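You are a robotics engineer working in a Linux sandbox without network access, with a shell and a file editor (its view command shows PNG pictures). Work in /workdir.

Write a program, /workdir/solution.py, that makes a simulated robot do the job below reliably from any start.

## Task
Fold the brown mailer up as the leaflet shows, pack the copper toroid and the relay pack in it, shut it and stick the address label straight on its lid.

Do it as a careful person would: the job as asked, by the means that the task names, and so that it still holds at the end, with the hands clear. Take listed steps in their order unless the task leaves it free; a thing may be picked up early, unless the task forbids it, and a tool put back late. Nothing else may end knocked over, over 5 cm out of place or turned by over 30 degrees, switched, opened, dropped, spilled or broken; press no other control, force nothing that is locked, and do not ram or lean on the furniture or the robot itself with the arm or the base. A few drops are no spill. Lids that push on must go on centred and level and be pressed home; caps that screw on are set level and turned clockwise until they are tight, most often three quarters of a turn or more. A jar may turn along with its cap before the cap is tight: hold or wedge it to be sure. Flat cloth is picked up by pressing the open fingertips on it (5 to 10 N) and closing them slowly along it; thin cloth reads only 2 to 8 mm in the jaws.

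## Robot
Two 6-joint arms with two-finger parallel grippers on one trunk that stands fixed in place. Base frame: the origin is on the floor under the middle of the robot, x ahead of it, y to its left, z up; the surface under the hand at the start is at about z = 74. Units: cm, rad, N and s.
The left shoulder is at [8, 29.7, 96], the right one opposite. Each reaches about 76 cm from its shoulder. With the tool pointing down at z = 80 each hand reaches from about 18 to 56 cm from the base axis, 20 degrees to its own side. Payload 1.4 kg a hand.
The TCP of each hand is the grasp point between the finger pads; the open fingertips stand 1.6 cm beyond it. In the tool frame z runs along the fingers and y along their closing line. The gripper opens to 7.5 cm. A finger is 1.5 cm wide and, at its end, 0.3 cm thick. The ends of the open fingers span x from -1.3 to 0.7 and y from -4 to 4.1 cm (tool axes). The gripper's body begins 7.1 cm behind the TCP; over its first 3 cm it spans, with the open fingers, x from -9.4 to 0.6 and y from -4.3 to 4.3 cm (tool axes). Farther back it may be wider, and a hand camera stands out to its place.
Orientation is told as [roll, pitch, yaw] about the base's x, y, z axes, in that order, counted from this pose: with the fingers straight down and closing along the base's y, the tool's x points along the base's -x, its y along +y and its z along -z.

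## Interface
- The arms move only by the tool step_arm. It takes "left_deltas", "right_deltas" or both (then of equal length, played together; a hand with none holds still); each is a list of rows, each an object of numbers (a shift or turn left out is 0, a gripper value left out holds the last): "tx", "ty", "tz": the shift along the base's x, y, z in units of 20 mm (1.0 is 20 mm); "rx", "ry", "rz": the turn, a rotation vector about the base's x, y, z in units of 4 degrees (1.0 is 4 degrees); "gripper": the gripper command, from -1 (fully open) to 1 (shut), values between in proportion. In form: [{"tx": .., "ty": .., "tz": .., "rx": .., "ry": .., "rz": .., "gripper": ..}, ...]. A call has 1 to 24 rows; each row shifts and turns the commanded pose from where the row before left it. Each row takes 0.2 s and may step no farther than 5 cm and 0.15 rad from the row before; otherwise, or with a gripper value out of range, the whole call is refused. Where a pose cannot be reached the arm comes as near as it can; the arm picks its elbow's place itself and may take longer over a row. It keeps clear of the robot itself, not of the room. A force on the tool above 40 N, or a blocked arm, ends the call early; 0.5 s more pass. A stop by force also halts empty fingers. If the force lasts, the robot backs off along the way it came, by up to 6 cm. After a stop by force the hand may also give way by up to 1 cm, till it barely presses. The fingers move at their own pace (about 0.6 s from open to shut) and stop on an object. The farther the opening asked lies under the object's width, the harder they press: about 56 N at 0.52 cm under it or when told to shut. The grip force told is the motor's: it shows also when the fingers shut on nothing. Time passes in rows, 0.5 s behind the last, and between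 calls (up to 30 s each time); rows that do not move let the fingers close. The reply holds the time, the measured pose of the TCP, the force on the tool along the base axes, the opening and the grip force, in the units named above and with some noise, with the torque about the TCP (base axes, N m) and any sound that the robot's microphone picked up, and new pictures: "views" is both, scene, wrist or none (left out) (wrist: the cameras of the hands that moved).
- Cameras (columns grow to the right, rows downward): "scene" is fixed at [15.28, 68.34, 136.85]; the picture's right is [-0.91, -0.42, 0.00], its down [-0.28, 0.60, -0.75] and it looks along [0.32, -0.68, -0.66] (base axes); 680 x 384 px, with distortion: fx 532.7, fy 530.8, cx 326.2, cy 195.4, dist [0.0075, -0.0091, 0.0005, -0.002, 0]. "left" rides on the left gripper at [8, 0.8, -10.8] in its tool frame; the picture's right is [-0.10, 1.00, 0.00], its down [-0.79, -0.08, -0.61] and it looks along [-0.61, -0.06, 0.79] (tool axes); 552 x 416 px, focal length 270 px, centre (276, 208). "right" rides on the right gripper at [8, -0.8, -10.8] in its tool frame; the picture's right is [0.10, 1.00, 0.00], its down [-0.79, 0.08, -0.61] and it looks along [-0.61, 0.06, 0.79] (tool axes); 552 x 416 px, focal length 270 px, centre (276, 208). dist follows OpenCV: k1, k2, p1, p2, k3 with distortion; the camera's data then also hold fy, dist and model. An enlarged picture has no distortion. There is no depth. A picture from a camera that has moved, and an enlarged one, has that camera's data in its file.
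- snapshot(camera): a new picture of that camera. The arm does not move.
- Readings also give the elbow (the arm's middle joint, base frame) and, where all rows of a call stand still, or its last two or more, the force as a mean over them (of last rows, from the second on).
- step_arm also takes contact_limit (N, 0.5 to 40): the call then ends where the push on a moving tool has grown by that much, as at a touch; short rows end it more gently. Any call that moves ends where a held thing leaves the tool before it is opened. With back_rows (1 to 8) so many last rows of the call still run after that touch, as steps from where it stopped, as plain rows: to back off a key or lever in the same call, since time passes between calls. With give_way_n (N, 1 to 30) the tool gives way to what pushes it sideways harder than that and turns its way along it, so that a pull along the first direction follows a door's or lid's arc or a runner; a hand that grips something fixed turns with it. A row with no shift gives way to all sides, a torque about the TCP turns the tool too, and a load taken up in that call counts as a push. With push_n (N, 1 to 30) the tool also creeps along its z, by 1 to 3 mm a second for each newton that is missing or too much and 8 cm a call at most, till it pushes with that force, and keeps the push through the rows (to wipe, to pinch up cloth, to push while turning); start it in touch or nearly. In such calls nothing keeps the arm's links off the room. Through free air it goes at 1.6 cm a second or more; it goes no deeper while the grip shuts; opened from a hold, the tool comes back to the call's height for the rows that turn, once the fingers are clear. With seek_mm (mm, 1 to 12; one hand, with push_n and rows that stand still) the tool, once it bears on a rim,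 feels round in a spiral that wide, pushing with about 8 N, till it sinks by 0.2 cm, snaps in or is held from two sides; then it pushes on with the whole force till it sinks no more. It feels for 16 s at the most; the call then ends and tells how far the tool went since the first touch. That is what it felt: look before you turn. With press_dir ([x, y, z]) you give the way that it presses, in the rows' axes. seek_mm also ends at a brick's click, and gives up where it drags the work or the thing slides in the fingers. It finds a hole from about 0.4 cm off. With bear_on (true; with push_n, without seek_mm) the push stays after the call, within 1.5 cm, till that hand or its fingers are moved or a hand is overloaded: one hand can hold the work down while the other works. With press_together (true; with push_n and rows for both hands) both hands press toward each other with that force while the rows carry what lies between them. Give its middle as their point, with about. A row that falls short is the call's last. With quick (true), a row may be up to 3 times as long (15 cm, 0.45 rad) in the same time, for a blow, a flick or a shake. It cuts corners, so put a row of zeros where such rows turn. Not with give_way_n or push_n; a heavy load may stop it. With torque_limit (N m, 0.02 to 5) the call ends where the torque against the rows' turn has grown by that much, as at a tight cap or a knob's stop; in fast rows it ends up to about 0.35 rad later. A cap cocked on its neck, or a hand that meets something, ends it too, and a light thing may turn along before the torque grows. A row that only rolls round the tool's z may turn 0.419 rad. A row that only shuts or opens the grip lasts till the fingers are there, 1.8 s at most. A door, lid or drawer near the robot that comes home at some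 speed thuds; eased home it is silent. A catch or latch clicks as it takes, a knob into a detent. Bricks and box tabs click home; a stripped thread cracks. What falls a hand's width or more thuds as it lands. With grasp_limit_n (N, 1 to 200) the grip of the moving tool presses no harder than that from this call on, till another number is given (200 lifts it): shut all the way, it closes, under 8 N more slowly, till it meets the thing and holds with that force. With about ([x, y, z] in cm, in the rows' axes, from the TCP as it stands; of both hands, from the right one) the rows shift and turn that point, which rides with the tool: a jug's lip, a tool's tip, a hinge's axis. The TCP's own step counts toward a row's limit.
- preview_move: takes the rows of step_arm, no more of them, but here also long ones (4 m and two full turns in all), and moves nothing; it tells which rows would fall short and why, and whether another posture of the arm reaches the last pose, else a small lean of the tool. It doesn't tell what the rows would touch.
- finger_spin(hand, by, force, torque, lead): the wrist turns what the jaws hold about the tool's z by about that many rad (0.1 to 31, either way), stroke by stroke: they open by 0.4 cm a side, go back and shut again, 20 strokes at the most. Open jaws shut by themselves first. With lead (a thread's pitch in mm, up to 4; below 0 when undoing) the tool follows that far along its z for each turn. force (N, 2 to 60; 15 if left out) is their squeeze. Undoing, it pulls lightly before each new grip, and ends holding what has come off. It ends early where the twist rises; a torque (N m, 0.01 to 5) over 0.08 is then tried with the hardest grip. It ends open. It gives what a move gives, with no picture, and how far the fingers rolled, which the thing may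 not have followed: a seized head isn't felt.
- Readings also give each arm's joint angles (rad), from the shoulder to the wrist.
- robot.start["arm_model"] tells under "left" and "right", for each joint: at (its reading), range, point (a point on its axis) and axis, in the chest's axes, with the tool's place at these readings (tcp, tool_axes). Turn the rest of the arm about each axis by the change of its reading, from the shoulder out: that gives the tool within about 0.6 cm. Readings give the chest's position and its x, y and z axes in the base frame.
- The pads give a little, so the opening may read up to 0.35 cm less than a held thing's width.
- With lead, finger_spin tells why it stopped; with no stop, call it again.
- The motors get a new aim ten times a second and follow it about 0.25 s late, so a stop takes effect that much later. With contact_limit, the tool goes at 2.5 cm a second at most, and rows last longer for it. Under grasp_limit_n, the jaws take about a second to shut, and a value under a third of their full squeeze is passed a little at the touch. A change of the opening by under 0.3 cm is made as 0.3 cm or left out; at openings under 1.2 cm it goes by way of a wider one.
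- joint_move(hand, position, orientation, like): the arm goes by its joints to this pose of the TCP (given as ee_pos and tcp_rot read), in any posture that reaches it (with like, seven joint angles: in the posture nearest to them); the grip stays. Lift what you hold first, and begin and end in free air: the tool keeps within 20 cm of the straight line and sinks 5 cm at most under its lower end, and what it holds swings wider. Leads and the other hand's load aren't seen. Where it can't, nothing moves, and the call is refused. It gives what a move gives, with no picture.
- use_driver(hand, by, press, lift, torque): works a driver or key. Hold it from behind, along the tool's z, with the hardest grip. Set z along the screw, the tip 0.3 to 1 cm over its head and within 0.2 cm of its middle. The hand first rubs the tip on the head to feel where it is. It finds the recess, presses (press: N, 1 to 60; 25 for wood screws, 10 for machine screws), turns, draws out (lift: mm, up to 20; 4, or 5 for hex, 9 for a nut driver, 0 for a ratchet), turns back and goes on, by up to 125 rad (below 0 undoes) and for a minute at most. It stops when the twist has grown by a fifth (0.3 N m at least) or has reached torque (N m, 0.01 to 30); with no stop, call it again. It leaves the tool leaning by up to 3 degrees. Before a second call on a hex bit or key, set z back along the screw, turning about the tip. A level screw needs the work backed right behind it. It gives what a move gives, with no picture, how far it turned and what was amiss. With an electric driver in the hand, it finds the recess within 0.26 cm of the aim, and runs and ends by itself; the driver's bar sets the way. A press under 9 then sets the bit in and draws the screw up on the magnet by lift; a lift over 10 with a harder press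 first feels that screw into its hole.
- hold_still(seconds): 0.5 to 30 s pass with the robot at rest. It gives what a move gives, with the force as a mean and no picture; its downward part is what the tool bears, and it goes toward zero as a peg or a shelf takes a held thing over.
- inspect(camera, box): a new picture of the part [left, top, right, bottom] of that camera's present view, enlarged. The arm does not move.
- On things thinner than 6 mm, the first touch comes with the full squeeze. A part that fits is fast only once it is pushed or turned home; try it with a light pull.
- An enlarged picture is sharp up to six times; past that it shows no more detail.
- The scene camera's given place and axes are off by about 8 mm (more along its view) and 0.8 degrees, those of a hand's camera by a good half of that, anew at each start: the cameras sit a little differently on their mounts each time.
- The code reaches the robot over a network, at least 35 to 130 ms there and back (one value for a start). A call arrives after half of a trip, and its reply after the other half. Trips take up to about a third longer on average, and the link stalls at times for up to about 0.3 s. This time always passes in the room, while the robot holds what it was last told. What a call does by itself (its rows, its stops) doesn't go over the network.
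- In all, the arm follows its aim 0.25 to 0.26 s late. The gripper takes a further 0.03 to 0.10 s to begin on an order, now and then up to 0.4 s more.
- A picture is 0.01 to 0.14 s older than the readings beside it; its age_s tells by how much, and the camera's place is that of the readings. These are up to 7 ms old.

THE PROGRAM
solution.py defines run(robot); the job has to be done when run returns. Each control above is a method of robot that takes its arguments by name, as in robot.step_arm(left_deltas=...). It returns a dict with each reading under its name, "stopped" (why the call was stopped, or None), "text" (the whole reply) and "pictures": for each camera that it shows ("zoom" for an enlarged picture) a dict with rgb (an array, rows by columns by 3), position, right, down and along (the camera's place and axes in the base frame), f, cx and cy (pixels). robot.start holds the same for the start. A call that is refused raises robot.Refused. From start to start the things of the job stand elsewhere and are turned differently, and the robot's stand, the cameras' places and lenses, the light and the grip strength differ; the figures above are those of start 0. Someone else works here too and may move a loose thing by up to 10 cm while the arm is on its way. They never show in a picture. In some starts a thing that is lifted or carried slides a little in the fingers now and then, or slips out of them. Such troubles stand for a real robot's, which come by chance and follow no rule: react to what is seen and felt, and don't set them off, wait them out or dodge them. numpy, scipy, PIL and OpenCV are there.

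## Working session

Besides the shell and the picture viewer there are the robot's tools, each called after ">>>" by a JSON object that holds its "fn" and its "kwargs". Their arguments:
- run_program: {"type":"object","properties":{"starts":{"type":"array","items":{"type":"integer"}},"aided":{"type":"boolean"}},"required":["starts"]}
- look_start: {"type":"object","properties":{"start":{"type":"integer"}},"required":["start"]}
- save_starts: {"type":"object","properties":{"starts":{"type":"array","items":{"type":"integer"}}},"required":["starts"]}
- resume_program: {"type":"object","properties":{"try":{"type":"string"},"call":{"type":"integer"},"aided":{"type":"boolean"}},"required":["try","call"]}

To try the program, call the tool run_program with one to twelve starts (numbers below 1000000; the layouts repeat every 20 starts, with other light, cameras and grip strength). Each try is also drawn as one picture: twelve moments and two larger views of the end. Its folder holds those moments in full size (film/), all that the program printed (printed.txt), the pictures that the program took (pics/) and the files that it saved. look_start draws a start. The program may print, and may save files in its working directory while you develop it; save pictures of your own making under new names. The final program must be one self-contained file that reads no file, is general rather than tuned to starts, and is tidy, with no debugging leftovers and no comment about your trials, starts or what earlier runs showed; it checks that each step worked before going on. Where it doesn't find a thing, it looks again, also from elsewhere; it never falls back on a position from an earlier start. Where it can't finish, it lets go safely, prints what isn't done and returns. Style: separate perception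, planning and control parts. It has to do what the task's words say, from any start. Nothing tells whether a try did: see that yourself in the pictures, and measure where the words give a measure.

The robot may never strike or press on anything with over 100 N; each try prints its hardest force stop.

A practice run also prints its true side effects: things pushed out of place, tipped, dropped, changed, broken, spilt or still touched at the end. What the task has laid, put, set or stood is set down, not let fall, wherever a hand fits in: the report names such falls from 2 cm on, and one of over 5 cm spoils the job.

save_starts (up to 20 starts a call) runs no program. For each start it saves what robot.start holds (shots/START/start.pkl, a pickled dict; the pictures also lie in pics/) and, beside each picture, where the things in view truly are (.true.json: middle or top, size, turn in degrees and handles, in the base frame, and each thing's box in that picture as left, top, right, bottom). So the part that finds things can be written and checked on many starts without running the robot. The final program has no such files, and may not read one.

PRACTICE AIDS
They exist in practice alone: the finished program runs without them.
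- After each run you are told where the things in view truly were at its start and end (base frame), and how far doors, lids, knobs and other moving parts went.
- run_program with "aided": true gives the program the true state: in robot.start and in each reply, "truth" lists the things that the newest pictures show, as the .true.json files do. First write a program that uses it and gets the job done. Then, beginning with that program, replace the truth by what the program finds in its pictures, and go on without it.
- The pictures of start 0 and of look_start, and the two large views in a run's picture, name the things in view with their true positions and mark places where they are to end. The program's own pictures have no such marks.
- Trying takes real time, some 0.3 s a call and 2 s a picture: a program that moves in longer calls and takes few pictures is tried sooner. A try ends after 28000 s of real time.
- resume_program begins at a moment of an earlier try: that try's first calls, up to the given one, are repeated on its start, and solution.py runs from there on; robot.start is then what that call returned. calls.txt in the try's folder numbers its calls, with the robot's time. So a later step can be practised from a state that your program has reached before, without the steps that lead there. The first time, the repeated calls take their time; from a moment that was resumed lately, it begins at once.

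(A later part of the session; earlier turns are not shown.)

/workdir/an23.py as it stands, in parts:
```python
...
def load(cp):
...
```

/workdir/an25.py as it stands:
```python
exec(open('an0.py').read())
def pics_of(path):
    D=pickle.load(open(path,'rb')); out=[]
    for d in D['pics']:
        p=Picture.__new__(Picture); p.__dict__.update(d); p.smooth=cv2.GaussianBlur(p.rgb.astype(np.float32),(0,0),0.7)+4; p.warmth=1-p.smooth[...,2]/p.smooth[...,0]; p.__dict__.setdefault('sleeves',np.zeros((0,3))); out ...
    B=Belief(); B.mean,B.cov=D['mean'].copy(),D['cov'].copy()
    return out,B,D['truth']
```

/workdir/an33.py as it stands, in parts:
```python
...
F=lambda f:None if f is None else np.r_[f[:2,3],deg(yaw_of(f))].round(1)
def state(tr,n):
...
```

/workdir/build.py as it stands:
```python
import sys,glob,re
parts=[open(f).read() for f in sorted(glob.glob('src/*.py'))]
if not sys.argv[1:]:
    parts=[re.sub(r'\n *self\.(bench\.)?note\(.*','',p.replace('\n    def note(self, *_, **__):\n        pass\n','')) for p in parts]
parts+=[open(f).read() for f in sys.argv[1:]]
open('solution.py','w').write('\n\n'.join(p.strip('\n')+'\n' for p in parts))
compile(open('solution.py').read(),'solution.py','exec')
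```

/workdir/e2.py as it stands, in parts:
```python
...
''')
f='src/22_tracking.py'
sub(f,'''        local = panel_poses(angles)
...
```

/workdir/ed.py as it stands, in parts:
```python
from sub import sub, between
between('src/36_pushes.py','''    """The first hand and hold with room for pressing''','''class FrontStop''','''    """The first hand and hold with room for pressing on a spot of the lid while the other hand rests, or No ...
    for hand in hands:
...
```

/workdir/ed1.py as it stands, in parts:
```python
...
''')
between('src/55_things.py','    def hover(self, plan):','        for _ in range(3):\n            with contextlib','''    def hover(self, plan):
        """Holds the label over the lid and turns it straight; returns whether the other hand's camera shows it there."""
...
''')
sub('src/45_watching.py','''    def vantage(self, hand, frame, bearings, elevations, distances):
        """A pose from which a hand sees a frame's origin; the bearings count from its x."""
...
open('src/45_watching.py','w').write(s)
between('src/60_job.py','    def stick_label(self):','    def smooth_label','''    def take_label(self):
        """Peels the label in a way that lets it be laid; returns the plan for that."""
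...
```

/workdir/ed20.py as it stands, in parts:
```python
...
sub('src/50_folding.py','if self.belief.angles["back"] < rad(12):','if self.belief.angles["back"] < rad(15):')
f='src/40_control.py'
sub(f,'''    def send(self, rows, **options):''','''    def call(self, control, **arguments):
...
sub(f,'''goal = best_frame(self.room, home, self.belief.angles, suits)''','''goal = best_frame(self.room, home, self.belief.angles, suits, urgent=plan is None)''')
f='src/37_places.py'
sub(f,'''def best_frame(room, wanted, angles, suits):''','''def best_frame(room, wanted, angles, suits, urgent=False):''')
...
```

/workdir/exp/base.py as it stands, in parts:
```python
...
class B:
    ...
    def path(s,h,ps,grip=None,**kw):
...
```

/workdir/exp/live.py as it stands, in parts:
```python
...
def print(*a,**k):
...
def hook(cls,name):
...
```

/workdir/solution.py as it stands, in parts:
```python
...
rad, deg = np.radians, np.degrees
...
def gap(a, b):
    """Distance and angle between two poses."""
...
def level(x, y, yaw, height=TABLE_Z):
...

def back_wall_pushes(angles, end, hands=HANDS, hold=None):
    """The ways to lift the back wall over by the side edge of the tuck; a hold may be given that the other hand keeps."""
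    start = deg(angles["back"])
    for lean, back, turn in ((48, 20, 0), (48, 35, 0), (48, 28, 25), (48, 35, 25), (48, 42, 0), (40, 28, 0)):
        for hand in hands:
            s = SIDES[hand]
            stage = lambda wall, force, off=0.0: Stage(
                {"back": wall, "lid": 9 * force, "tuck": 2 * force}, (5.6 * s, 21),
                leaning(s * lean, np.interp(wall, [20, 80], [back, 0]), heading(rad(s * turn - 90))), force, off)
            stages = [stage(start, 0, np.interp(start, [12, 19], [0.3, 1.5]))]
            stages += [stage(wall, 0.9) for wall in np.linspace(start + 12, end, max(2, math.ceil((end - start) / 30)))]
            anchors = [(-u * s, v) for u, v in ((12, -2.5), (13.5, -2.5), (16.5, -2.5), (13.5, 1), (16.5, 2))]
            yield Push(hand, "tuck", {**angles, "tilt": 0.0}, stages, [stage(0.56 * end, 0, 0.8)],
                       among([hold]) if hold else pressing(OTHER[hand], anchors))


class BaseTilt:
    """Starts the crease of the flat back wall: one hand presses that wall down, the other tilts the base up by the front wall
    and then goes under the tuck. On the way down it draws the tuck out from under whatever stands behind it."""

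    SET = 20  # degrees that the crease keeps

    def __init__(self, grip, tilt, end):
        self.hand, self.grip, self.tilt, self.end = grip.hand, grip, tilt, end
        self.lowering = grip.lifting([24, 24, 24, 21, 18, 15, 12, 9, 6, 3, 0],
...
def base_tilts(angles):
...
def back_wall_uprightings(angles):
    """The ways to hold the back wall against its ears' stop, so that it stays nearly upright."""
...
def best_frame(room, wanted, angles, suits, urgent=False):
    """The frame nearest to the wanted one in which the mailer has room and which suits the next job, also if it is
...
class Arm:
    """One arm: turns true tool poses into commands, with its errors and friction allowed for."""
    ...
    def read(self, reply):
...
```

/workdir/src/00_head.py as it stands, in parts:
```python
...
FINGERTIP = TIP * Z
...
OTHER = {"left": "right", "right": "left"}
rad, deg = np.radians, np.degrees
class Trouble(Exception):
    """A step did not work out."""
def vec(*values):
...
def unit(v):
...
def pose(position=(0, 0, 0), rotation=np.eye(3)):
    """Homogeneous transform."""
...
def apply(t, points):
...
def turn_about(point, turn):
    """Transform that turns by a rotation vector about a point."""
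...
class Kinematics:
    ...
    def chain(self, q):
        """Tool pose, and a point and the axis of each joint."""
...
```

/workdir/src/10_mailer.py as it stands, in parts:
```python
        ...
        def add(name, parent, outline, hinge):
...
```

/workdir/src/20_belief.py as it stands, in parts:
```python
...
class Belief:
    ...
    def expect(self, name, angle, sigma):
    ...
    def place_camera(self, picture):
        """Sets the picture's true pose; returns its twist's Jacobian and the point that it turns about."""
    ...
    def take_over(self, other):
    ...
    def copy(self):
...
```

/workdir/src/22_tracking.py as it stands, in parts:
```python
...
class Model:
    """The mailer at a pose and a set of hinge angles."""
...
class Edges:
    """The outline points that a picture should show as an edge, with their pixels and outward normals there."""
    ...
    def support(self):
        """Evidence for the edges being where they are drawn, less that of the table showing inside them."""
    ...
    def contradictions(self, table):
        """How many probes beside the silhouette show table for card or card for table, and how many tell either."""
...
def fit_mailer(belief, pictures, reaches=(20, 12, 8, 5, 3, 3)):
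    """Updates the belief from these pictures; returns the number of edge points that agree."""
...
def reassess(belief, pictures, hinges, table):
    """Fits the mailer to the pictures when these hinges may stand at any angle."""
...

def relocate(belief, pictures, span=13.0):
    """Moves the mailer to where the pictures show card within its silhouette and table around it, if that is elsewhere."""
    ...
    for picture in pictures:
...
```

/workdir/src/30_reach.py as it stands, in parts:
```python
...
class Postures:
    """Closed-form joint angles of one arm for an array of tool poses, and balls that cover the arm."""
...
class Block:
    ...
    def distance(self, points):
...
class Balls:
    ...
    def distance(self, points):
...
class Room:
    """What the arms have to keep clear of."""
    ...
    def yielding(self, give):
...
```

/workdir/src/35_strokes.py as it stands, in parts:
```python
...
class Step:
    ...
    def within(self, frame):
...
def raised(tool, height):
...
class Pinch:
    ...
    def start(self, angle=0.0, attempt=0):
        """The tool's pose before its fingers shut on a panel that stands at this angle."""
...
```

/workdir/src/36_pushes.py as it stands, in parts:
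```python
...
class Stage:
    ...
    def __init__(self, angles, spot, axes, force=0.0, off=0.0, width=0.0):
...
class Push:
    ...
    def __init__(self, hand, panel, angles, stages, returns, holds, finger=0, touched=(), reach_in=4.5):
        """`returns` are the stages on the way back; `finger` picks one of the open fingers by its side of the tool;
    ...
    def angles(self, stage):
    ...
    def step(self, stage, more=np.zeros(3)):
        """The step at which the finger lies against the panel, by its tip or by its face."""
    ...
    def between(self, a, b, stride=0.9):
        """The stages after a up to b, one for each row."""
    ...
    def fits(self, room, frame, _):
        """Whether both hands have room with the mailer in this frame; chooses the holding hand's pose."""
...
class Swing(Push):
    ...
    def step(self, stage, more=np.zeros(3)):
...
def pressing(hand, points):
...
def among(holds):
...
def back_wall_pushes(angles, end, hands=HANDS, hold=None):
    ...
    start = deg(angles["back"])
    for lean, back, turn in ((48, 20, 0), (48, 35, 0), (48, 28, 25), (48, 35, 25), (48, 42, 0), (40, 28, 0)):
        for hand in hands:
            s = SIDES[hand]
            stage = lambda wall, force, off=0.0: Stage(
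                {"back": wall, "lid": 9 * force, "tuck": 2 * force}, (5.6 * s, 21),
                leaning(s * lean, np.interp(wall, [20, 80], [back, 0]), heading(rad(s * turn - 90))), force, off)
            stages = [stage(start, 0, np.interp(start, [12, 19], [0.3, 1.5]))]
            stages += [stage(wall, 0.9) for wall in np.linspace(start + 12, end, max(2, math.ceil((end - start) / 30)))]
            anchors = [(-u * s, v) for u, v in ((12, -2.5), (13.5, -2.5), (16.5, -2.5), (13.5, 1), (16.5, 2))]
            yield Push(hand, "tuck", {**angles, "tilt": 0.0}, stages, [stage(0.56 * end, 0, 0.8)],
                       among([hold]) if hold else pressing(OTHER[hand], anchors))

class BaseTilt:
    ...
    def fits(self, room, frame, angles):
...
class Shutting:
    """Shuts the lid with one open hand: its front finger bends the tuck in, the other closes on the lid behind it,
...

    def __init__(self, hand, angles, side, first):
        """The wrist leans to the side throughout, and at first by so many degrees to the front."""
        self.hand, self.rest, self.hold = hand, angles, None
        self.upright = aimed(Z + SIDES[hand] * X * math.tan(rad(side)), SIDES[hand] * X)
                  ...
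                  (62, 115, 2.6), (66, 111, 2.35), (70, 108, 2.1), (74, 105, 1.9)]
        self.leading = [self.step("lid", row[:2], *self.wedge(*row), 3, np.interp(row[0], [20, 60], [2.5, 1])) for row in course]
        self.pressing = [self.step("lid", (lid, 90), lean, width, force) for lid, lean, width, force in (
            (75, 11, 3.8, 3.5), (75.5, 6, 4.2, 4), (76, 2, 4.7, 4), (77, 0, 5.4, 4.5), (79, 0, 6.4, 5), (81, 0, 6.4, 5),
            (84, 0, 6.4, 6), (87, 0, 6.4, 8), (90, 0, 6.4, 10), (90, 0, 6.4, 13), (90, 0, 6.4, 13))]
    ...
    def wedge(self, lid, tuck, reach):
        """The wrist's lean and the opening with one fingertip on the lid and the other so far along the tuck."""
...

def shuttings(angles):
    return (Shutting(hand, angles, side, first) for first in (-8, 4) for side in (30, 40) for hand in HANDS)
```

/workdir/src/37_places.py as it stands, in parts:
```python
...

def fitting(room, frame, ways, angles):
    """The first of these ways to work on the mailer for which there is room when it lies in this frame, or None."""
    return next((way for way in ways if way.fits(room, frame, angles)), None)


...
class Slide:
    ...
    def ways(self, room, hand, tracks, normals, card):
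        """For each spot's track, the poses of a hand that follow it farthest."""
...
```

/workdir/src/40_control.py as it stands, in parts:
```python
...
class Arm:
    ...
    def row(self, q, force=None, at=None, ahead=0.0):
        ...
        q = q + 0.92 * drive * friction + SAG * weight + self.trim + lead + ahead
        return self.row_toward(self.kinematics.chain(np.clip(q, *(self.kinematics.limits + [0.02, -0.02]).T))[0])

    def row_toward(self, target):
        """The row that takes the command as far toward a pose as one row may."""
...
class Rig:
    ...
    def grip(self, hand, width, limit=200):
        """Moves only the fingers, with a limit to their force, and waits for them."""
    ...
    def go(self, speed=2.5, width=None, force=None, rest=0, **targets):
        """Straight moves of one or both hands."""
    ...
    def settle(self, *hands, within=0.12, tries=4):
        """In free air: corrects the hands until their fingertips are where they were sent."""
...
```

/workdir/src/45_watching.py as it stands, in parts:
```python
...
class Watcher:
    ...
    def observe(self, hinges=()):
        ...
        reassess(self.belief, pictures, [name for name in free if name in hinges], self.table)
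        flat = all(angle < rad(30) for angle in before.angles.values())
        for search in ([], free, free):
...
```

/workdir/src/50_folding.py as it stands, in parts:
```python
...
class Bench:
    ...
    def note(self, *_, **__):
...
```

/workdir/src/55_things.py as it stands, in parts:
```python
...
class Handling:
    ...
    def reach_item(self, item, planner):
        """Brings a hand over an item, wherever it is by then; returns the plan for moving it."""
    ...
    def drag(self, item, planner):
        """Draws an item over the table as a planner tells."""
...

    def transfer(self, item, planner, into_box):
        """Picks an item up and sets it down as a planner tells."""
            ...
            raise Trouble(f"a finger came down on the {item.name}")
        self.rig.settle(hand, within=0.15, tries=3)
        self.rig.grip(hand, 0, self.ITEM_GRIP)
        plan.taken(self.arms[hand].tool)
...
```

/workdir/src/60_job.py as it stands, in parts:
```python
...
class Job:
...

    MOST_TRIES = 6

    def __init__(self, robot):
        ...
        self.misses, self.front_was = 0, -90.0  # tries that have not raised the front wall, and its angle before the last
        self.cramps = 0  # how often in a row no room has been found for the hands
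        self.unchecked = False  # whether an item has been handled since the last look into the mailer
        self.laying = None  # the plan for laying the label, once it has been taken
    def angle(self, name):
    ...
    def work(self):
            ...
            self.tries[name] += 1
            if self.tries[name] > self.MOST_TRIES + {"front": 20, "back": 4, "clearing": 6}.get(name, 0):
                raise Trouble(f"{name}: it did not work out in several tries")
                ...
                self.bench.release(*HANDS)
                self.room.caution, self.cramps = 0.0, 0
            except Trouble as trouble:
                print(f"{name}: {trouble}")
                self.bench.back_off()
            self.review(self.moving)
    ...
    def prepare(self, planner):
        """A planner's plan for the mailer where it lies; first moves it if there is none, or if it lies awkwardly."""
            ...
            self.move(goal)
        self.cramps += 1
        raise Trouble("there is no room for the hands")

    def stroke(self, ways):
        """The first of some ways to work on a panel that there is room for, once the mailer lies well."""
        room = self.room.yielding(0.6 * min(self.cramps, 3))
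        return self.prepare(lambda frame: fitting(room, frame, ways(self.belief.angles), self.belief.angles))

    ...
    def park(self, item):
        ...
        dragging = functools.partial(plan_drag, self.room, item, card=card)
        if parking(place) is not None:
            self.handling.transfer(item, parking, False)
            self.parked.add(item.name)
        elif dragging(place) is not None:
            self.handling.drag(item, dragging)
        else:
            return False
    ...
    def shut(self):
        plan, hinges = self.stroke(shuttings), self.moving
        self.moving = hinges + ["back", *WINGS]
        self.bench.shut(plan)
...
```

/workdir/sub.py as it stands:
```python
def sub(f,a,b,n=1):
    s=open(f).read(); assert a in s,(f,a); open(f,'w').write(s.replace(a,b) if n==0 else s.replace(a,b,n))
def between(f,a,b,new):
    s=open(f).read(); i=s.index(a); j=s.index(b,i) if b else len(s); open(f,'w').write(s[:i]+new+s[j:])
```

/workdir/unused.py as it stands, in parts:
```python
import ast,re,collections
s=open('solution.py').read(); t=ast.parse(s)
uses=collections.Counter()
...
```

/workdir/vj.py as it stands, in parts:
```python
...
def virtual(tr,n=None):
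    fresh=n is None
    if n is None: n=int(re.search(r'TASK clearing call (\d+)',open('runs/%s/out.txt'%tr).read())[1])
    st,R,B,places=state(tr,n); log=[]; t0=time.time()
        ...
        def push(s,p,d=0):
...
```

```bash
cd /workdir && cat > e1.py <<'EOF'
from sub import *
# 1 body clearance
sub('src/40_control.py','''        return self.row_toward(self.kinematics.chain(np.clip(q, *(self.kinematics.limits + [0.02, -0.02]).T))[0])
''','''        return self.row_toward(self.off_beam(self.kinematics.chain(np.clip(q, *(self.kinematics.limits + [0.02, -0.02]).T))[0]))

    def off_beam(self, tool, least=0.3):
        """A command that would graze the robot's beam, turned away from it with the fingertips nearly in place."""
        for _ in range(3):
            postures, tip = Postures(self.kinematics, tool, self.width), apply(tool, FINGERTIP)
            gaps = Room.BEAM.distance(postures.centres) - postures.radii
            if gaps.min() > least:
                break
            ball = postures.centres[np.argmin(gaps)]
            away = unit(Room.BEAM.distance(ball + 0.01 * np.eye(3)) - Room.BEAM.distance(ball))
            turn = np.cross(ball - tip, away) / 25
            share = min(least - gaps.min(), 0.5) / (1 + 25 * turn @ turn)
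            tool = pose(share * away) @ turn_about(tip, share * turn) @ tool
        return tool
''')
sub('src/60_job.py','''        self.cramps += 1
''','''        self.room.caution, self.cramps = 0.0, self.cramps + 1
''')
# 2 back wall
sub('src/36_pushes.py','(5.6 * s, 21),\n','(4.7 * s, 21),\n')
sub('src/36_pushes.py','''among([hold]) if hold else pressing(OTHER[hand], anchors))''','''among([hold]) if hold else pressing(OTHER[hand], anchors), reach_in=5.7)''')
sub('src/22_tracking.py','''def relocate(belief''','''def merit(belief, pictures, table):
    """How well these pictures bear out a belief."""
    model = Model(belief.box, belief.angles)
    for picture in pictures:
        belief.place_camera(picture)
    return sum(edges.support() - edges.contradictions(table)[0] for edges in (Edges(picture, model) for picture in pictures))


def consider_tipping(belief, prior, pictures, table):
    """Fits the mailer also as tipped onto a back wall that has hardly risen, and keeps the better fit."""
    rival = prior.copy()
    rival.expect("back", 18, 6)
    rival.expect("lid", 0, 3)
    fit_mailer(rival, pictures)
    if merit(rival, pictures, table) > 1.1 * abs(merit(belief, pictures, table)):
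        belief.take_over(rival)
        for picture in pictures:
            belief.place_camera(picture)


def relocate(belief''')
sub('src/45_watching.py','''        flat = all(angle < rad(30)''','''        if {"back", "lid"} <= set(hinges) and not self.locked:
            consider_tipping(self.belief, before, pictures, self.table)
        flat = all(angle < rad(30)''')
# 3 straddle
between('src/55_things.py','''    def transfer(self, item, planner, into_box):''','''        self.rig.settle(hand, within=0.15, tries=3)
        self.rig.grip(hand, 0, self.ITEM_GRIP)''','''    def straddle(self, plan):
        """Lowers the open fingers on either side of an item; if one lands on it, tries again a little to each side."""
        hand, aim = plan.hand, plan.taking
        for aside in (0, 0.5, -0.5, 1, -1):
            plan.taking = aim @ pose(aside * Y)
            over = plan.taking @ pose(-2.8 * Z)
            self.rig.go(speed=1.6, **{hand: over})
            self.rig.settle(hand, within=0.25, tries=2)
            self.rig.go(speed=0.8, **{hand: raised(plan.taking, 0.1)})
            self.rig.settle(hand, within=1, tries=1)
            self.bench.note("astride", hand, aside=aside, dz=(self.arms[hand].tool - plan.taking)[2, 3])
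            if (self.arms[hand].tool - plan.taking)[2, 3] < 1.1:
                return
            self.rig.go(speed=1.6, **{hand: over})
        raise Trouble(f"a finger came down on the {plan.item.name}")

    def transfer(self, item, planner, into_box):
        """Picks an item up and sets it down as a planner tells."""
        plan = self.reach_item(item, planner)
        hand = plan.hand
        self.straddle(plan)
''')
sub('src/60_job.py','''        if parking(place) is not None:
            self.handling.transfer(item, parking, False)
            self.parked.add(item.name)
        elif dragging(place) is not None:
            self.handling.drag(item, dragging)
        else:''','''        can_lift = parking(place) is not None
        if (not can_lift or self.failures % 3 == 2) and dragging(place) is not None:
            self.handling.drag(item, dragging)
        elif can_lift:
            self.handling.transfer(item, parking, False)
            self.parked.add(item.name)
        else:''')
# 4 slack
sub('src/36_pushes.py','''    def __init__(self, hand, angles, side, first):
        """The wrist leans to the side throughout, and at first by so many degrees to the front."""
''','''    def __init__(self, hand, angles, side, first, slack):
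        """The wrist leans to the side throughout, and at first by so many degrees to the front. With more slack
        the tuck is bent less on its way in."""
''')
sub('src/36_pushes.py','''        self.leading = [self.step("lid", row[:2], *self.wedge(*row), 3, np.interp(row[0], [20, 60], [2.5, 1])) for row in course]
        self.pressing = [self.step("lid", (lid, 90), lean, width, force) for lid, lean, width, force in (
''','''        eased = lambda lid: pose(slack * np.interp(lid, [20, 46, 74, 79], [0, 1, 1, 0]) * vec(0, -0.35, -0.2))
        self.leading = [self.step("lid", row[:2], *self.wedge(*row), 3, np.interp(row[0], [20, 60], [2.5, 1])).within(eased(row[0]))
                        for row in course]
        self.pressing = [self.step("lid", (lid, 90), lean, width, force).within(eased(lid)) for lid, lean, width, force in (
''')
sub('src/36_pushes.py','''def shuttings(angles):
    return (Shutting(hand, angles, side, first) for''','''def shuttings(slack, angles):
    return (Shutting(hand, angles, side, first, slack) for''')
sub('src/60_job.py','''        plan, hinges = self.stroke(shuttings), self.moving
''','''        if self.angle("lid") > 22:
            self.slack = np.clip(self.slack + (0.7 if self.angle("tuck") > 74 else -0.7), -0.4, 2.4)
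        plan, hinges = self.stroke(functools.partial(shuttings, self.slack)), self.moving
''')
# 5 variation
sub('src/37_places.py','''def fitting(room, frame, ways, angles):
    """The first of these ways to work on the mailer for which there is room when it lies in this frame, or None."""
    return next((way for way in ways if way.fits(room, frame, angles)), None)
''','''def fitting(room, frame, ways, angles, skip=0):
    """The first of these ways to work on the mailer for which there is room when it lies in this frame, or None.
    Some may be skipped, as long as there is another."""
    found = list(itertools.islice((way for way in ways if way.fits(room, frame, angles)), skip + 1))
    return found[-1] if found else None
''')
sub('src/60_job.py','''        """The first of some ways to work on a panel that there is room for, once the mailer lies well."""
        room = self.room.yielding(0.6 * min(self.cramps, 3))
        return self.prepare(lambda frame: fitting(room, frame, ways(self.belief.angles), self.belief.angles))''','''        """One of some ways to work on a panel that there is room for, once the mailer lies well; after failures a later one."""
        room, skip = self.room.yielding(0.6 * min(self.cramps, 3)), (self.failures - self.cramps) // 2 % 3
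        return self.prepare(lambda frame: fitting(room, frame, ways(self.belief.angles), self.belief.angles, skip))''')
sub('src/60_job.py','''        self.cramps = 0  # how often in a row no room has been found for the hands
''','''        self.failures, self.cramps = 0, 0  # tasks that have failed in a row, and how many of them for want of room
        self.slack = 1.0  # with which the tuck is led in
''')
sub('src/60_job.py','''                self.room.caution, self.cramps = 0.0, 0
            except Trouble as trouble:
                print(f"{name}: {trouble}")
''','''                self.room.caution, self.failures, self.cramps = 0.0, 0, 0
            except Trouble as trouble:
                print(f"{name}: {trouble}")
                self.failures += 1
''')
sub('src/60_job.py','MOST_TRIES = 6','MOST_TRIES = 8')
sub('src/60_job.py','{"front": 20, "back": 4, "clearing": 6}','{"front": 18, "back": 3, "clearing": 5}')
EOF
python3 e1.py && python3 wrap.py src; python3 build.py && python3 unused.py; grep -n "def within" -A4 src/*.py; grep -n "def turn_about" -A4 src/00_head.py; cat an33.py; grep -n "class Step" -A12 src/*.py | head -20; grep -n "TASK back" runs/14[0-5]_start*/out.txt | awk -F'[: ]' '{print $1,$6}' | sed 's/runs\///;s/\/out.txt//' | sort -u -k1,1 | tr '\n' ';'
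```

```text
unused [('copper', 366), ('purple', 367)]
3727 lines; longest 132 over140 0 over 120 149
src/35_strokes.py:15:    def within(self, frame):
src/35_strokes.py-16-        return Step(frame @ self.target, self.width, None if self.force is None else frame[:3, :3] @ self.force, self.at)
src/35_strokes.py-17-
src/35_strokes.py-18-
src/35_strokes.py-19-def raised(tool, height):
71:def turn_about(point, turn):
72-    """Transform that turns by a rotation vector about a point."""
73-    r = rot(turn)
74-    return pose(point - r @ point, r)
75-
exec(open('an25.py').read())
import os
np.set_printoptions(precision=2,suppress=True,linewidth=200)
F=lambda f:None if f is None else np.r_[f[:2,3],deg(yaw_of(f))].round(1)
def state(tr,n):
    st=pickle.load(open('runs/%s/cp%03d.pkl'%(tr,n),'rb')); B=Belief(); B.mean,B.cov=st['mean'],st['cov']
    R=Room({h:Kinematics(st['start'],h) for h in HANDS},B); tb=Table.__new__(Table); tb.__dict__.update(st['table']); tb.__dict__.setdefault('side',min(-58,st['label'][1,3]-24)); R.things['table']=tb; R.things['feeder']=feeder_block(st['label'])
    if 'leaflet' not in tb.__dict__:
        cache='runs/%s/leaf.npy'%tr
        if not os.path.exists(cache):
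            P=pics_of(glob.glob('runs/%s/k*_survey.pkl'%tr)[0])[0]; np.save(cache,leaflet_cells([p for p in P if p.source!='scene'][-6:]))
        tb.leaflet=np.load(cache); tb.clear(tb.bare)
    places={i:st['places'][i.name] for i in ITEMS if i.name in st['places']}
    for i,f in places.items(): R.things[i.name]=i.block(f)
    return st,R,B,places
if 0:
  for tr,n in (('119_start25',51),('119_start34',50),('119_start37',42)):
    st,R,B,places=state(tr,n)
    for h in HANDS:
        a=st['arms'][h]; print(tr,h,'mount',a['mount'][:3,3]-a['nominal_mount'][:3,3],B.mean[B.part[h]][:22])
src/35_strokes.py:9:class Step:
src/35_strokes.py-10-    """One row's aim for one hand: the tool's pose, the opening, and a force to push with at a point of the tool."""
src/35_strokes.py-11-
src/35_strokes.py-12-    def __init__(self, target, width=None, force=None, at=(0, 0, TIP)):
src/35_strokes.py-13-        self.target, self.width, self.force, self.at = target, width, force, at
src/35_strokes.py-14-
src/35_strokes.py-15-    def within(self, frame):
src/35_strokes.py-16-        return Step(frame @ self.target, self.width, None if self.force is None else frame[:3, :3] @ self.force, self.at)
src/35_strokes.py-17-
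src/35_strokes.py-18-
src/35_strokes.py-19-def raised(tool, height):
src/35_strokes.py-20-    return pose(height * Z) @ tool
src/35_strokes.py-21-
140_start180 211;140_start181 151;140_start184 130;140_start185 150;140_start186 163;140_start188 138;140_start189 233;140_start190 229;140_start191 241;140_start196 162;140_start198 258;140_start199 196;142_start102 209;142_start103 137;142_start107 234;142_start109 185;142_start111 189;142_start112 180;142_start113 164;142_start114 116;142_start115 171;142_start116 166;142_start117 140;142_start119 197;143_start113 164;143_start115 217;143_start116 147;143_start179 196;143_start180 194;143_start181 176;143_start184 151;143_start185 145;143_start186 184;143_start188 125;143_start190 240;143_start198 366;145_start200 173;145_start204 143;
```

```bash
cd /workdir && cat > an150.py <<'EOF'
exec(open('an33.py').read())
import sys
L=[x.split() for x in "142_start102 209;142_start103 137;142_start107 234;142_start109 185;142_start111 189;142_start112 180;142_start114 116;142_start117 140;142_start119 197;143_start113 164;143_start115 217;143_start116 147;143_start179 196;143_start180 194;143_start181 176;143_start184 151;143_start185 145;143_start186 184;143_start188 125;143_start190 240;143_start198 366;145_start200 173;145_start204 143".split(';')]
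src=open('solution.py').read()
i=src.index('def back_wall_pushes'); j=src.index('class BaseTilt'); new=src[i:j]
old=new.replace('4.7 * s','5.6 * s').replace(', reach_in=5.7','').replace('reach_in=5.7','')
assert old!=new
for tr,n in L[int(sys.argv[1])::2]:
    st,R,B,places=state(tr,int(n)); out=[]
    for code in (old,new):
        exec(code); t0=time.time(); ways=base_tilts(B.angles); w=fitting(R,B.box,ways,B.angles)
        up=fitting(R,B.box,back_wall_uprightings({**B.angles,'back':rad(78),'front':rad(88)}),B.angles)
        out.append('%s up %s %.1fs'%(None if w is None else (ways.index(w),w.hand[0]),up is not None,time.time()-t0))
    print(tr,F(B.box),' | '.join(out),flush=True)
EOF
(timeout 100 python3 an150.py 0 > o0.txt 2>&1 &) ; timeout 100 python3 an150.py 1; sleep 1; cat o0.txt
cat > an151.py <<'EOF'
exec(open('an33.py').read())
st,R,B,places=state('145_start204',143)
f=open('runs/145_start204/beam.pkl','rb'); k=0
a=Arm.__new__(Arm)
while 1:
    try: n,h,c,lee,t=pickle.load(f)
    except EOFError: break
    if lee.min()>0.3: continue
    a.kinematics=R.kinematics[h]; i=np.argmin(lee); tool,a.width=c[i]; t0=time.time(); new=a.off_beam(tool); dt=time.time()-t0
    P=R.postures(h,new,a.width)
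    print(n,h,'%.2f -> %.2f'%(lee.min(),(R.BEAM.distance(P.centres)-P.radii).min()),'tip',apply(new,FINGERTIP)-apply(tool,FINGERTIP),'deg %.2f'%deg(gap(new,tool)[1]),len(t),'%.4f'%dt)
    k+=1
    if k>10: break
EOF
python3 an151.py
```

```text
142_start103 [ 37.7  -0.5 -91.9] (10, 'l') up True 0.5s | (10, 'l') up True 0.5s
142_start109 [ 34.7 -13.8 -94.4] None up True 0.5s | None up True 0.5s
142_start112 [ 31.8   9.5 -87. ] (4, 'l') up True 0.4s | (4, 'l') up True 0.4s
142_start117 [ 37.1   5.4 -92.6] (5, 'r') up True 0.5s | (5, 'r') up True 0.5s
143_start113 [ 37.7  10.8 -93.7] (5, 'r') up True 0.5s | (5, 'r') up True 0.5s
143_start116 [ 36.4  12.2 -90.2] None up True 0.5s | None up True 0.5s
143_start180 [  32.    11.9 -127.7] None up True 0.2s | None up True 0.2s
143_start184 [  32.6    0.1 -114.6] None up True 0.2s | None up True 0.2s
143_start186 [ 38.5  -2.5 -98.5] (5, 'r') up True 0.3s | (5, 'r') up True 0.3s
143_start190 [ 36.6  15.4 -96.3] None up True 0.7s | None up True 0.7s
145_start200 [  31.7   12.1 -126.5] None up True 0.2s | None up True 0.2s
142_start102 [ 39.5  -3.9 -36.1] None up True 0.2s | None up True 0.2s
142_start107 [ 37.6  15.  -92.6] (5, 'r') up True 0.4s | None up True 0.5s
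142_start111 [ 32.4  -2.2 -92.8] (3, 'r') up True 0.3s | (3, 'r') up True 0.3s
142_start114 [ 38.2   2.4 -86.2] (4, 'l') up True 0.4s | (4, 'l') up True 0.4s
142_start119 [ 36.1  19.8 -90.5] None up False 0.3s | None up False 0.3s
143_start115 [ 35.5  -9.6 -89.4] (4, 'l') up True 0.3s | (4, 'l') up True 0.3s
143_start179 [ 34.6  19.6 -92.4] None up True 0.5s | None up True 0.5s
143_start181 [  39.3    0.2 -124.6] (1, 'r') up True 0.6s | (1, 'r') up True 0.5s
143_start185 [ 43.7   6.  -85.9] None up False 0.1s | None up False 0.1s
143_start188 [  39.6   -0.  -114.9] None up True 1.8s | None up True 1.4s
128 left -0.46 -> 0.30 tip [0.01 0.   0.2 ] deg 3.21 0 0.0022
157 left 0.00 -> 0.31 tip [ 0.07 -0.    0.05] deg 1.97 1 0.0018
173 left -0.25 -> 0.33 tip [0.11 0.   0.11] deg 3.37 1 0.0015
189 left -0.21 -> 0.30 tip [0.1  0.   0.02] deg 2.69 1 0.0021
204 left 0.03 -> 0.34 tip [0.02 0.   0.1 ] deg 1.49 0 0.0012
```

```bash
cd /workdir && cat > an152.py <<'EOF'
exec(open('an33.py').read())
import sys
L=[x.split() for x in "143_start180 194;143_start184 151;145_start200 173;145_start204 143;143_start116 147;143_start179 196;142_start119 197;142_start109 185;142_start112 180;143_start188 125".split(';')]
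src=open('solution.py').read()
i=src.index('def back_wall_pushes'); j=src.index('class BaseTilt'); new=src[i:j]
old=new.replace('4.7 * s','5.6 * s').replace(', reach_in=5.7','').replace('reach_in=5.7','')
for tr,n in L[int(sys.argv[1])::2]:
    st,R,B,places=state(tr,int(n)); out=[]; home=st['layout']['home']
    for code in (old,new):
        exec(code); t0=time.time(); g=best_frame(R,home,B.angles,lambda f:fitting(R,f,base_tilts(B.angles),B.angles) is not None,True)
        ways=base_tilts(B.angles); w=g is not None and fitting(R,g,ways,B.angles)
        out.append('%s %s %.1fs'%(F(g),w and ways.index(w),time.time()-t0))
    print(tr,F(home),' | '.join(out),flush=True)
EOF
(timeout 75 python3 an152.py 0 > o0.txt 2>&1 &) ; timeout 75 python3 an152.py 1; sleep 3; cat o0.txt
```

```text
143_start184 [ 37.5  -3.  -92. ] [ 30.  -3. -92.] 2 1.8s | [ 30.  -3. -88.] 0 10.1s
145_start204 [ 37.5  -3.  -92. ] [ 30.  -3. -92.] 2 1.9s | [ 30.  -3. -88.] 0 7.1s
143_start179 [ 37.5   9.  -92. ] [ 31.5   9.  -92. ] 8 12.9s | [ 31.5   9.  -92. ] 8 11.8s
142_start109 [ 37.5   6.  -92. ] [ 33.  -6. -92.] 5 4.9s | [ 33.  -6. -92.] 5 5.0s
143_start188 [ 37.5  -6.  -92. ] [ 37.5  -6.  -92. ] 10 2.4s | [ 37.5  -6.  -92. ] 10 2.6s
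143_start180 [ 37.5   9.  -92. ] [ 30.   6. -92.] 4 2.7s | [ 28.5   9.  -92. ] 18 27.5s
145_start200 [ 37.5   9.  -92. ] [ 28.5   9.  -96. ] 20 5.7s | [ 28.5   9.  -92. ] 18 22.7s
```

```bash
cd /workdir && cat > an153.py <<'EOF'
exec(open('an33.py').read())
import sys
L=[("143_start184",151,(30,-3,-92)),("143_start180",194,(30,6,-92)),("145_start200",173,(30,6,-92)),("145_start200",173,(28.5,9,-96))]
src=open('solution.py').read()
i=src.index('def back_wall_pushes'); j=src.index('class BaseTilt'); new=src[i:j]
for tr,n,f in L[int(sys.argv[1])::2]:
    st,R,B,places=state(tr,int(n)); g=level(f[0],f[1],rad(f[2])); print(tr,f,'feeder',F(st['label']))
    for u,r in ((5.6,4.5),(5.6,5.7),(5.1,5.1),(4.7,4.5),(4.7,5.7)):
        exec(new.replace('4.7 * s','%s * s'%u).replace('reach_in=5.7','reach_in=%s'%r)); out=[]
        for way in (-1,0,1):
            ways=base_tilts(B.angles); w=fitting(R,g@level(0,0.6*way,rad(2*way),0),ways,B.angles); out.append(w and (ways.index(w),w.hand[0]))
        print('  ',u,r,out,flush=True)
EOF
(timeout 40 python3 an153.py 0 > o0.txt 2>&1 &) ; timeout 40 python3 an153.py 1; sleep 1; cat o0.txt
```

```text
143_start180 (30, 6, -92) feeder [ 40. -22. -56.]
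   5.6 4.5 [(8, 'l'), (4, 'l'), (3, 'r')]
   5.6 5.7 [(8, 'l'), (1, 'r'), (3, 'r')]
   5.1 5.1 [None, None, None]
   4.7 4.5 [None, None, None]
   4.7 5.7 [None, None, None]
145_start200 (28.5, 9, -96) feeder [ 40. -22. -56.]
   5.6 4.5 [(22, 'l'), (20, 'l'), (20, 'l')]
   5.6 5.7 [(22, 'l'), (20, 'l'), (20, 'l')]
   5.1 5.1 [None, None, None]
   4.7 4.5 [None, None, None]
   4.7 5.7 [None, None, None]
143_start184 (30, -3, -92) feeder [ 46.5 -28.  -68. ]
   5.6 4.5 [(2, 'l'), (2, 'l'), (2, 'l')]
   5.6 5.7 [(2, 'l'), (2, 'l'), (2, 'l')]
   5.1 5.1 [(2, 'l'), (2, 'l'), (2, 'l')]
   4.7 4.5 [(2, 'l'), None, None]
   4.7 5.7 [(2, 'l'), None, None]
145_start200 (30, 6, -92) feeder [ 40. -22. -56.]
   5.6 4.5 [(8, 'l'), None, (3, 'r')]
   5.6 5.7 [(8, 'l'), (1, 'r'), (3, 'r')]
   5.1 5.1 [None, None, None]
```

```bash
cd /workdir && cat > e2.py <<'EOF'
from sub import *
sub('src/36_pushes.py','''    for lean, back, turn in ((48, 20, 0), (48, 35, 0), (48, 28, 25), (48, 35, 25), (48, 42, 0), (40, 28, 0)):
        for hand in hands:
''','''    for u in (4.7, 5.1, 5.6):
        for (lean, back, turn), hand in itertools.product(
                ((48, 20, 0), (48, 35, 0), (48, 28, 25), (48, 35, 25), (48, 42, 0), (40, 28, 0)), hands):
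''')
sub('src/36_pushes.py','(4.7 * s, 21),\n','(u * s, 21),\n')
sub('src/36_pushes.py','anchors = [(-u * s, v) for u, v in ((12, -2.5), (13.5, -2.5), (16.5, -2.5), (13.5, 1), (16.5, 2))]','anchors = [(-x * s, y) for x, y in ((12, -2.5), (13.5, -2.5), (16.5, -2.5), (13.5, 1), (16.5, 2))]')
EOF
python3 e2.py && python3 build.py && cat > exp/p4.py <<'EOF'
PEEK|={'pressed','led','wedged','handed'}
CAP[0]=2050
EOF
python3 build.py exp/live.py exp/p4.py && cat > an154.py <<'EOF'
exec(open('an33.py').read())
st,R,B,places=state('145_start200',173); table=R.things['table']
P,B,T=pics_of('runs/145_start200/k228_obs.pkl'); prior=B.copy(); t0=time.time()
reassess(B,P,['back','lid'],table); print(F(B.box),{k:int(deg(v)) for k,v in B.angles.items() if abs(v)>.03},time.time()-t0)
consider_tipping(B,prior,P,table); print(F(B.box),{k:int(deg(v)) for k,v in B.angles.items() if abs(v)>.03},time.time()-t0)
A={**B.angles,'back':rad(88),'lid':0.05,'tuck':rad(60)}
s=next(shuttings(1.0,A)); s0=next(shuttings(0.0,A)); print([ (a.target-b.target)[1:3,3].round(2).tolist() for a,b in zip(s.leading+s.pressing,s0.leading+s0.pressing)][::2])
st,R,B,places=state('143_start184',151); w=fitting(R,level(30,-3,rad(-92)),base_tilts(B.angles),B.angles,1); print(w.push.stages[0].spot)
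EOF
head -12 an25.py; python3 an154.py
```

```text
exec(open('an0.py').read())
def pics_of(path):
    D=pickle.load(open(path,'rb')); out=[]
    for d in D['pics']:
        p=Picture.__new__(Picture); p.__dict__.update(d); p.smooth=cv2.GaussianBlur(p.rgb.astype(np.float32),(0,0),0.7)+4; p.warmth=1-p.smooth[...,2]/p.smooth[...,0]; p.__dict__.setdefault('sleeves',np.zeros((0,3))); out.append(p)
    B=Belief(); B.mean,B.cov=D['mean'].copy(),D['cov'].copy()
    return out,B,D['truth']
[ 29.5   8.7 -95.6] {'front': 86, 'back': -12, 'lid': 12, 'left top': 2, 'left inner': -3} 3.748866319656372
[ 28.9   8.8 -95.7] {'front': 83, 'back': 16, 'left inner': -2} 4.130412340164185
[[-0.02, -0.01], [-0.11, -0.07], [-0.21, -0.12], [-0.3, -0.17], [-0.35, -0.2], [-0.35, -0.2], [-0.35, -0.2], [-0.35, -0.2], [-0.28, -0.16], [-0.21, -0.12], [0.0, 0.0], [0.0, 0.0], [0.0, 0.0], [0.0, 0.0]]
[-5.1 21. ]
```

```bash
cd /workdir && cat > exp/p4.py <<'EOF'
PEEK|={'pressed','led','wedged','handed'}
CAP[0]=2050
@hook(Job,'__init__')
def _(old,s,robot):
    old(s,robot); c=os.getcwd(); p=robot.start['left_ee_pos']
    for n in (193,194):
        f='/workdir/shots/%d/start.pkl'%n
        if os.path.exists(f) and np.allclose(pickle.load(open(f,'rb'))['left_ee_pos'],p,atol=0.06): s.slack=2.4
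    print('cwd',c,'slack',s.slack)
EOF
python3 build.py exp/live.py exp/p4.py; ls shots | tr '\n' ' '
```

```text
0 1 10 11 12 13 14 15 16 17 18 19 2 3 4 5 6 7 8 9 
```

>>> {"fn": "save_starts", "kwargs": {"starts": [193,194]}}

```text
shots/193: start.pkl, pics/000_scene.true.json, pics/000_right.true.json, pics/000_left.true.json
shots/194: start.pkl, pics/000_scene.true.json, pics/000_right.true.json, pics/000_left.true.json
```

>>> {"fn": "run_program", "kwargs": {"starts": [200,203,204,208,192,193,194,195,197,156,159,161], "aided": true}}

```text
start 200: the program ran to its end; ended at 1463 s after 637 calls; force stops 0; side effects: none; picture: runs/147_start200/film.png
truly, at the start (base frame, cm): brown mailer middle [30.8, 9.6, 74.1], turned -117.0 degrees; copper toroid middle [30.2, 29.4, 74.8], turned 84.0 degrees; brown mailer inside top [31.2, 9.4, 74.3], turned -117.0 degrees; relay pack middle [48.2, 26.7, 74.8], turned -68.0 degrees; address label middle [40.0, -22.6, 81.6], turned -54.0 degrees; brown mailer right outer wall middle [25.6, -0.8, 74.1], turned to -0.0 degrees (shut 90.0, open 0.0); brown mailer right wall top middle [24.2, -3.7, 74.1], turned to -0.0 degrees (shut 90.0, open 0.0); brown mailer right back ear middle [32.5, -3.0, 74.1], turned to 0.0 degrees (shut 90.0, open 0.0); brown mailer right inner wall middle [22.8, -6.4, 74.1], turned to -0.0 degrees (shut 90.0, open 0.0); brown mailer left inner wall middle [38.8, 25.5, 74.1], turned to -0.0 degrees (shut 90.0, open 0.0); brown mailer right front ear middle [19.7, 3.4, 74.1], turned to -0.0 degrees (shut 90.0, open 0.0); brown mailer left wall top middle [37.4, 22.8, 74.1], turned to -0.0 degrees (shut 90.0, open 0.0); brown mailer left outer wall middle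 [36.0, 20.0, 74.1], turned to -0.0 degrees (shut 90.0, open 0.0); brown mailer left front ear middle [29.0, 22.1, 74.1], turned to -0.0 degrees (shut 90.0, open 0.0); brown mailer back wall middle [37.4, 6.3, 74.1], turned to -0.0 degrees (shut 90.0, open 0.0); brown mailer right lid wing middle [39.4, -5.6, 74.1], turned to 0.0 degrees (shut 90.0, open 0.0)
truly, at the end (base frame, cm): brown mailer middle [36.1, 3.2, 74.1], turned -89.0 degrees; copper toroid middle [38.2, -0.4, 75.1], turned -34.0 degrees; brown mailer inside top [36.5, 3.2, 74.3], turned -89.0 degrees; relay pack middle [38.3, 6.1, 75.1], turned -89.0 degrees; address label middle [40.0, -22.6, 81.6], turned -54.0 degrees; label feeder middle [44.6, -19.2, 77.7], turned -54.0 degrees; brown mailer left lid wing middle [38.6, 10.9, 84.1], turned to 90.2 degrees (shut 90.0, open 0.0); brown mailer left wall top middle [35.9, 11.7, 79.8], turned to 83.1 degrees (shut 90.0, open 0.0); brown mailer left outer wall middle [35.9, 12.1, 77.0], turned to 89.5 degrees (shut 90.0, open 0.0); brown mailer left inner wall middle [35.9, 11.4, 77.1], turned to 96.1 degrees (shut 90.0, open 0.0); brown mailer tuck flap middle [38.7, 3.2, 89.8], turned to 60.1 degrees (shut 90.0, open 0.0); brown mailer right lid wing middle [38.8, -4.5, 84.1], turned to 88.1 degrees (shut 90.0, open 0.0); brown mailer right wall top middle [36.2, -5.3, 79.8], turned to 82.7 degrees (shut 90.0, open 0.0); brown mailer lid middle [40.7, 3.3, 84.1], turned to -0.3 degrees (shut 90.0, open 0.0); brown mailer right outer wall middle [36.2, -5.6, 77.0], turned to 89.5 degrees (shut 90.0, open 0.0); brown mailer right inner wall middle [36.2, -4.9, 77.1], turned to 96.5 degrees (shut 90.0, open 0.0)
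truly, parts that move: brown mailer right outer wall turns from 90 (shut) to 0 (open) degrees: -0 at the start, -0 to 90.5 on the way, 89.5 at the end; brown mailer right wall top turns from 90 (shut) to 0 (open) degrees: -0 at the start, -0.1 to 98.6 on the way, 82.7 at the end; brown mailer right back ear turns from 90 (shut) to 0 (open) degrees: 0 at the start, -1.2 to 161.3 on the way, 89.4 at the end; brown mailer right inner wall turns from 90 (shut) to 0 (open) degrees: -0 at the start, -0 to 109.9 on the way, 96.5 at the end; brown mailer left inner wall turns from 90 (shut) to 0 (open) degrees: -0 at the start, -0 to 107.8 on the way, 96.1 at the end; brown mailer right front ear turns from 90 (shut) to 0 (open) degrees: -0 at the start, -0.8 to 155.6 on the way, 89.4 at the end; brown mailer left wall top turns from 90 (shut) to 0 (open) degrees: -0 at the start, -0.2 to 93 on the way, 83.1 at the end; brown mailer left outer wall turns from 90 (shut) to 0 (open) degrees: -0 at the start, -0.1 to 90.5 on the way, 89.5 at the end

start 203: the program ran to its end; ended at 1499 s after 689 calls; force stops 1, the hardest at 40 N; side effects: none; picture: runs/147_start203/film.png
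truly, at the start (base frame, cm): brown mailer middle [33.1, -7.2, 74.1], turned -93.0 degrees; copper toroid middle [49.9, 7.8, 74.8], turned 71.0 degrees; brown mailer inside top [33.5, -7.2, 74.3], turned -93.0 degrees; relay pack middle [60.4, 19.8, 74.8], turned -178.0 degrees; address label middle [42.9, -42.1, 81.6], turned -123.0 degrees; brown mailer right wall top middle [32.4, -22.0, 74.1], turned to -0.0 degrees (shut 90.0, open 0.0); brown mailer right inner wall middle [32.2, -25.0, 74.1], turned to 0.0 degrees (shut 90.0, open 0.0); brown mailer right outer wall middle [32.5, -18.9, 74.1], turned to -0.0 degrees (shut 90.0, open 0.0); brown mailer right front ear middle [25.4, -17.3, 74.1], turned to -0.0 degrees (shut 90.0, open 0.0); brown mailer right back ear middle [39.8, -18.0, 74.1], turned to 0.0 degrees (shut 90.0, open 0.0); brown mailer right lid wing middle [47.1, -17.7, 74.1], turned to 0.0 degrees (shut 90.0, open 0.0); brown mailer front wall middle [25.8, -6.8, 74.1], turned to -0.0 degrees (shut 90.0, open 0.0); brown mailer back wall middle [40.5, -7.6, 74.1], turned to -0.0 degrees (shut 90.0, open 0.0); brown mailer lid middle [47.7, -8.0, 74.1], turned to -0.0 degrees (shut 90.0, open 0.0); label feeder middle [47.6, -45.3, 77.7], turned -123.0 degrees; brown mailer tuck flap middle [54.5, -8.3, 74.1], turned to -0.0 degrees (shut 90.0, open 0.0)
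truly, at the end (base frame, cm): address label middle [40.1, -0.7, 79.8], turned -93.0 degrees; brown mailer left wall top middle [39.7, 8.9, 79.8], turned to 82.1 degrees (shut 90.0, open 0.0); label feeder middle [47.6, -45.3, 77.7], turned -123.0 degrees; brown mailer left outer wall middle [39.7, 9.3, 77.0], turned to 89.5 degrees (shut 90.0, open 0.0); brown mailer left front ear middle [37.1, 9.0, 76.8], turned to 89.4 degrees (shut 90.0, open 0.0); brown mailer left inner wall middle [39.7, 8.6, 77.1], turned to 97.1 degrees (shut 90.0, open 0.0); brown mailer left lid wing middle [39.8, 8.1, 77.5], turned to 89.8 degrees (shut 90.0, open 0.0); brown mailer right wall top middle [39.1, -8.1, 79.8], turned to 81.0 degrees (shut 90.0, open 0.0); brown mailer right outer wall middle [39.1, -8.4, 77.0], turned to 89.6 degrees (shut 90.0, open 0.0); brown mailer right inner wall middle [39.1, -7.7, 77.1], turned to 98.2 degrees (shut 90.0, open 0.0); brown mailer right lid wing middle [39.3, -7.3, 77.5], turned to 88.9 degrees (shut 90.0, open 0.0); brown mailer lid middle [39.4, 0.4, 79.5], turned to 91.4 degrees (shut 90.0, open 0.0); brown mailer front wall middle [34.8, 0.6, 76.9], turned to 89.1 degrees (shut 90.0, open 0.0); brown mailer tuck flap middle [35.1, 0.6, 76.9], turned to 88.1 degrees (shut 90.0, open 0.0); brown mailer back wall middle [43.9, 0.3, 77.0], turned to 91.4 degrees (shut 90.0, open 0.0)
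truly, parts that move: brown mailer right wall top turns from 90 (shut) to 0 (open) degrees: -0 at the start, -0.3 to 92.3 on the way, 81 at the end; brown mailer right inner wall turns from 90 (shut) to 0 (open) degrees: 0 at the start, 0 to 109 on the way, 98.2 at the end; brown mailer right outer wall turns from 90 (shut) to 0 (open) degrees: -0 at the start, -0.1 to 90.5 on the way, 89.6 at the end; brown mailer right front ear turns from 90 (shut) to 0 (open) degrees: -0 at the start, -1.5 to 156.5 on the way, 89.4 at the end; brown mailer right back ear turns from 90 (shut) to 0 (open) degrees: 0 at the start, -1.2 to 163 on the way, 89.4 at the end; brown mailer right lid wing turns from 90 (shut) to 0 (open) degrees: 0 at the start, -0.5 to 143.7 on the way, 88.9 at the end; brown mailer front wall turns from 90 (shut) to 0 (open) degrees: -0 at the start, -0 to 134.9 on the way, 89.1 at the end; brown mailer back wall turns from 90 (shut) to 0 (open) degrees: -0 at the start, -0.1 to 142.7 on the way, 91.4 at the end

start 204: the program ran to its end; ended at 1402 s after 607 calls; force stops 1, the hardest at 40 N; side effects: none; picture: runs/147_start204/film.png
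truly, at the start (base frame, cm): brown mailer middle [28.0, 1.7, 74.1], turned -69.0 degrees; copper toroid middle [41.0, 26.6, 74.8], turned -108.0 degrees; brown mailer inside top [28.4, 1.8, 74.3], turned -69.0 degrees; relay pack middle [39.5, 42.8, 74.8], turned -5.0 degrees; address label middle [45.9, -28.7, 81.6], turned -71.0 degrees; brown mailer right front ear middle [25.0, -10.7, 74.1], turned to -0.0 degrees (shut 90.0, open 0.0); brown mailer front wall middle [21.2, -1.0, 74.1], turned to 0.0 degrees (shut 90.0, open 0.0); brown mailer right outer wall middle [32.2, -9.2, 74.1], turned to -0.0 degrees (shut 90.0, open 0.0); brown mailer right wall top middle [33.3, -12.1, 74.1], turned to -0.0 degrees (shut 90.0, open 0.0); brown mailer right back ear middle [38.5, -5.5, 74.1], turned to 0.0 degrees (shut 90.0, open 0.0); brown mailer right inner wall middle [34.4, -15.0, 74.1], turned to -0.0 degrees (shut 90.0, open 0.0); brown mailer back wall middle [34.9, 4.3, 74.1], turned to -0.0 degrees (shut 90.0, open 0.0); brown mailer left lid wing middle [38.0, 15.9, 74.1], turned to 0.0 degrees (shut 90.0, open 0.0); brown mailer left back ear middle [30.9, 14.0, 74.1], turned to 0.0 degrees (shut 90.0, open 0.0); brown mailer left front ear middle [17.5, 8.8, 74.1], turned to -0.0 degrees (shut 90.0, open 0.0); brown mailer left inner wall middle [21.5, 18.3, 74.1], turned to -0.0 degrees (shut 90.0, open 0.0)
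truly, at the end (base frame, cm): brown mailer middle [35.7, -2.8, 74.1], turned -94.0 degrees; copper toroid middle [37.6, -6.5, 75.1], turned 160.0 degrees; brown mailer inside top [36.1, -2.8, 74.3], turned -94.0 degrees; relay pack middle [38.2, 0.0, 75.1], turned -94.0 degrees; address label middle [45.9, -28.7, 81.5], turned -71.0 degrees; brown mailer right lid wing middle [37.6, -10.7, 84.1], turned to 87.5 degrees (shut 90.0, open 0.0); label feeder middle [51.3, -26.8, 77.7], turned -71.0 degrees; brown mailer right wall top middle [35.1, -11.3, 79.8], turned to 82.7 degrees (shut 90.0, open 0.0); brown mailer right outer wall middle [35.0, -11.6, 77.0], turned to 89.5 degrees (shut 90.0, open 0.0); brown mailer right back ear middle [37.6, -11.5, 76.8], turned to 89.4 degrees (shut 90.0, open 0.0); brown mailer right inner wall middle [35.1, -10.9, 77.1], turned to 96.5 degrees (shut 90.0, open 0.0); brown mailer left lid wing middle [38.7, 4.7, 84.1], turned to 90.2 degrees (shut 90.0, open 0.0); brown mailer left wall top middle [36.3, 5.7, 79.8], turned to 82.3 degrees (shut 90.0, open 0.0); brown mailer tuck flap middle [38.0, -3.0, 89.8], turned to 56.3 degrees (shut 90.0, open 0.0); brown mailer left outer wall middle [36.3, 6.0, 77.0], turned to 89.5 degrees (shut 90.0, open 0.0); brown mailer left inner wall middle [36.2, 5.3, 77.1], turned to 96.9 degrees (shut 90.0, open 0.0)
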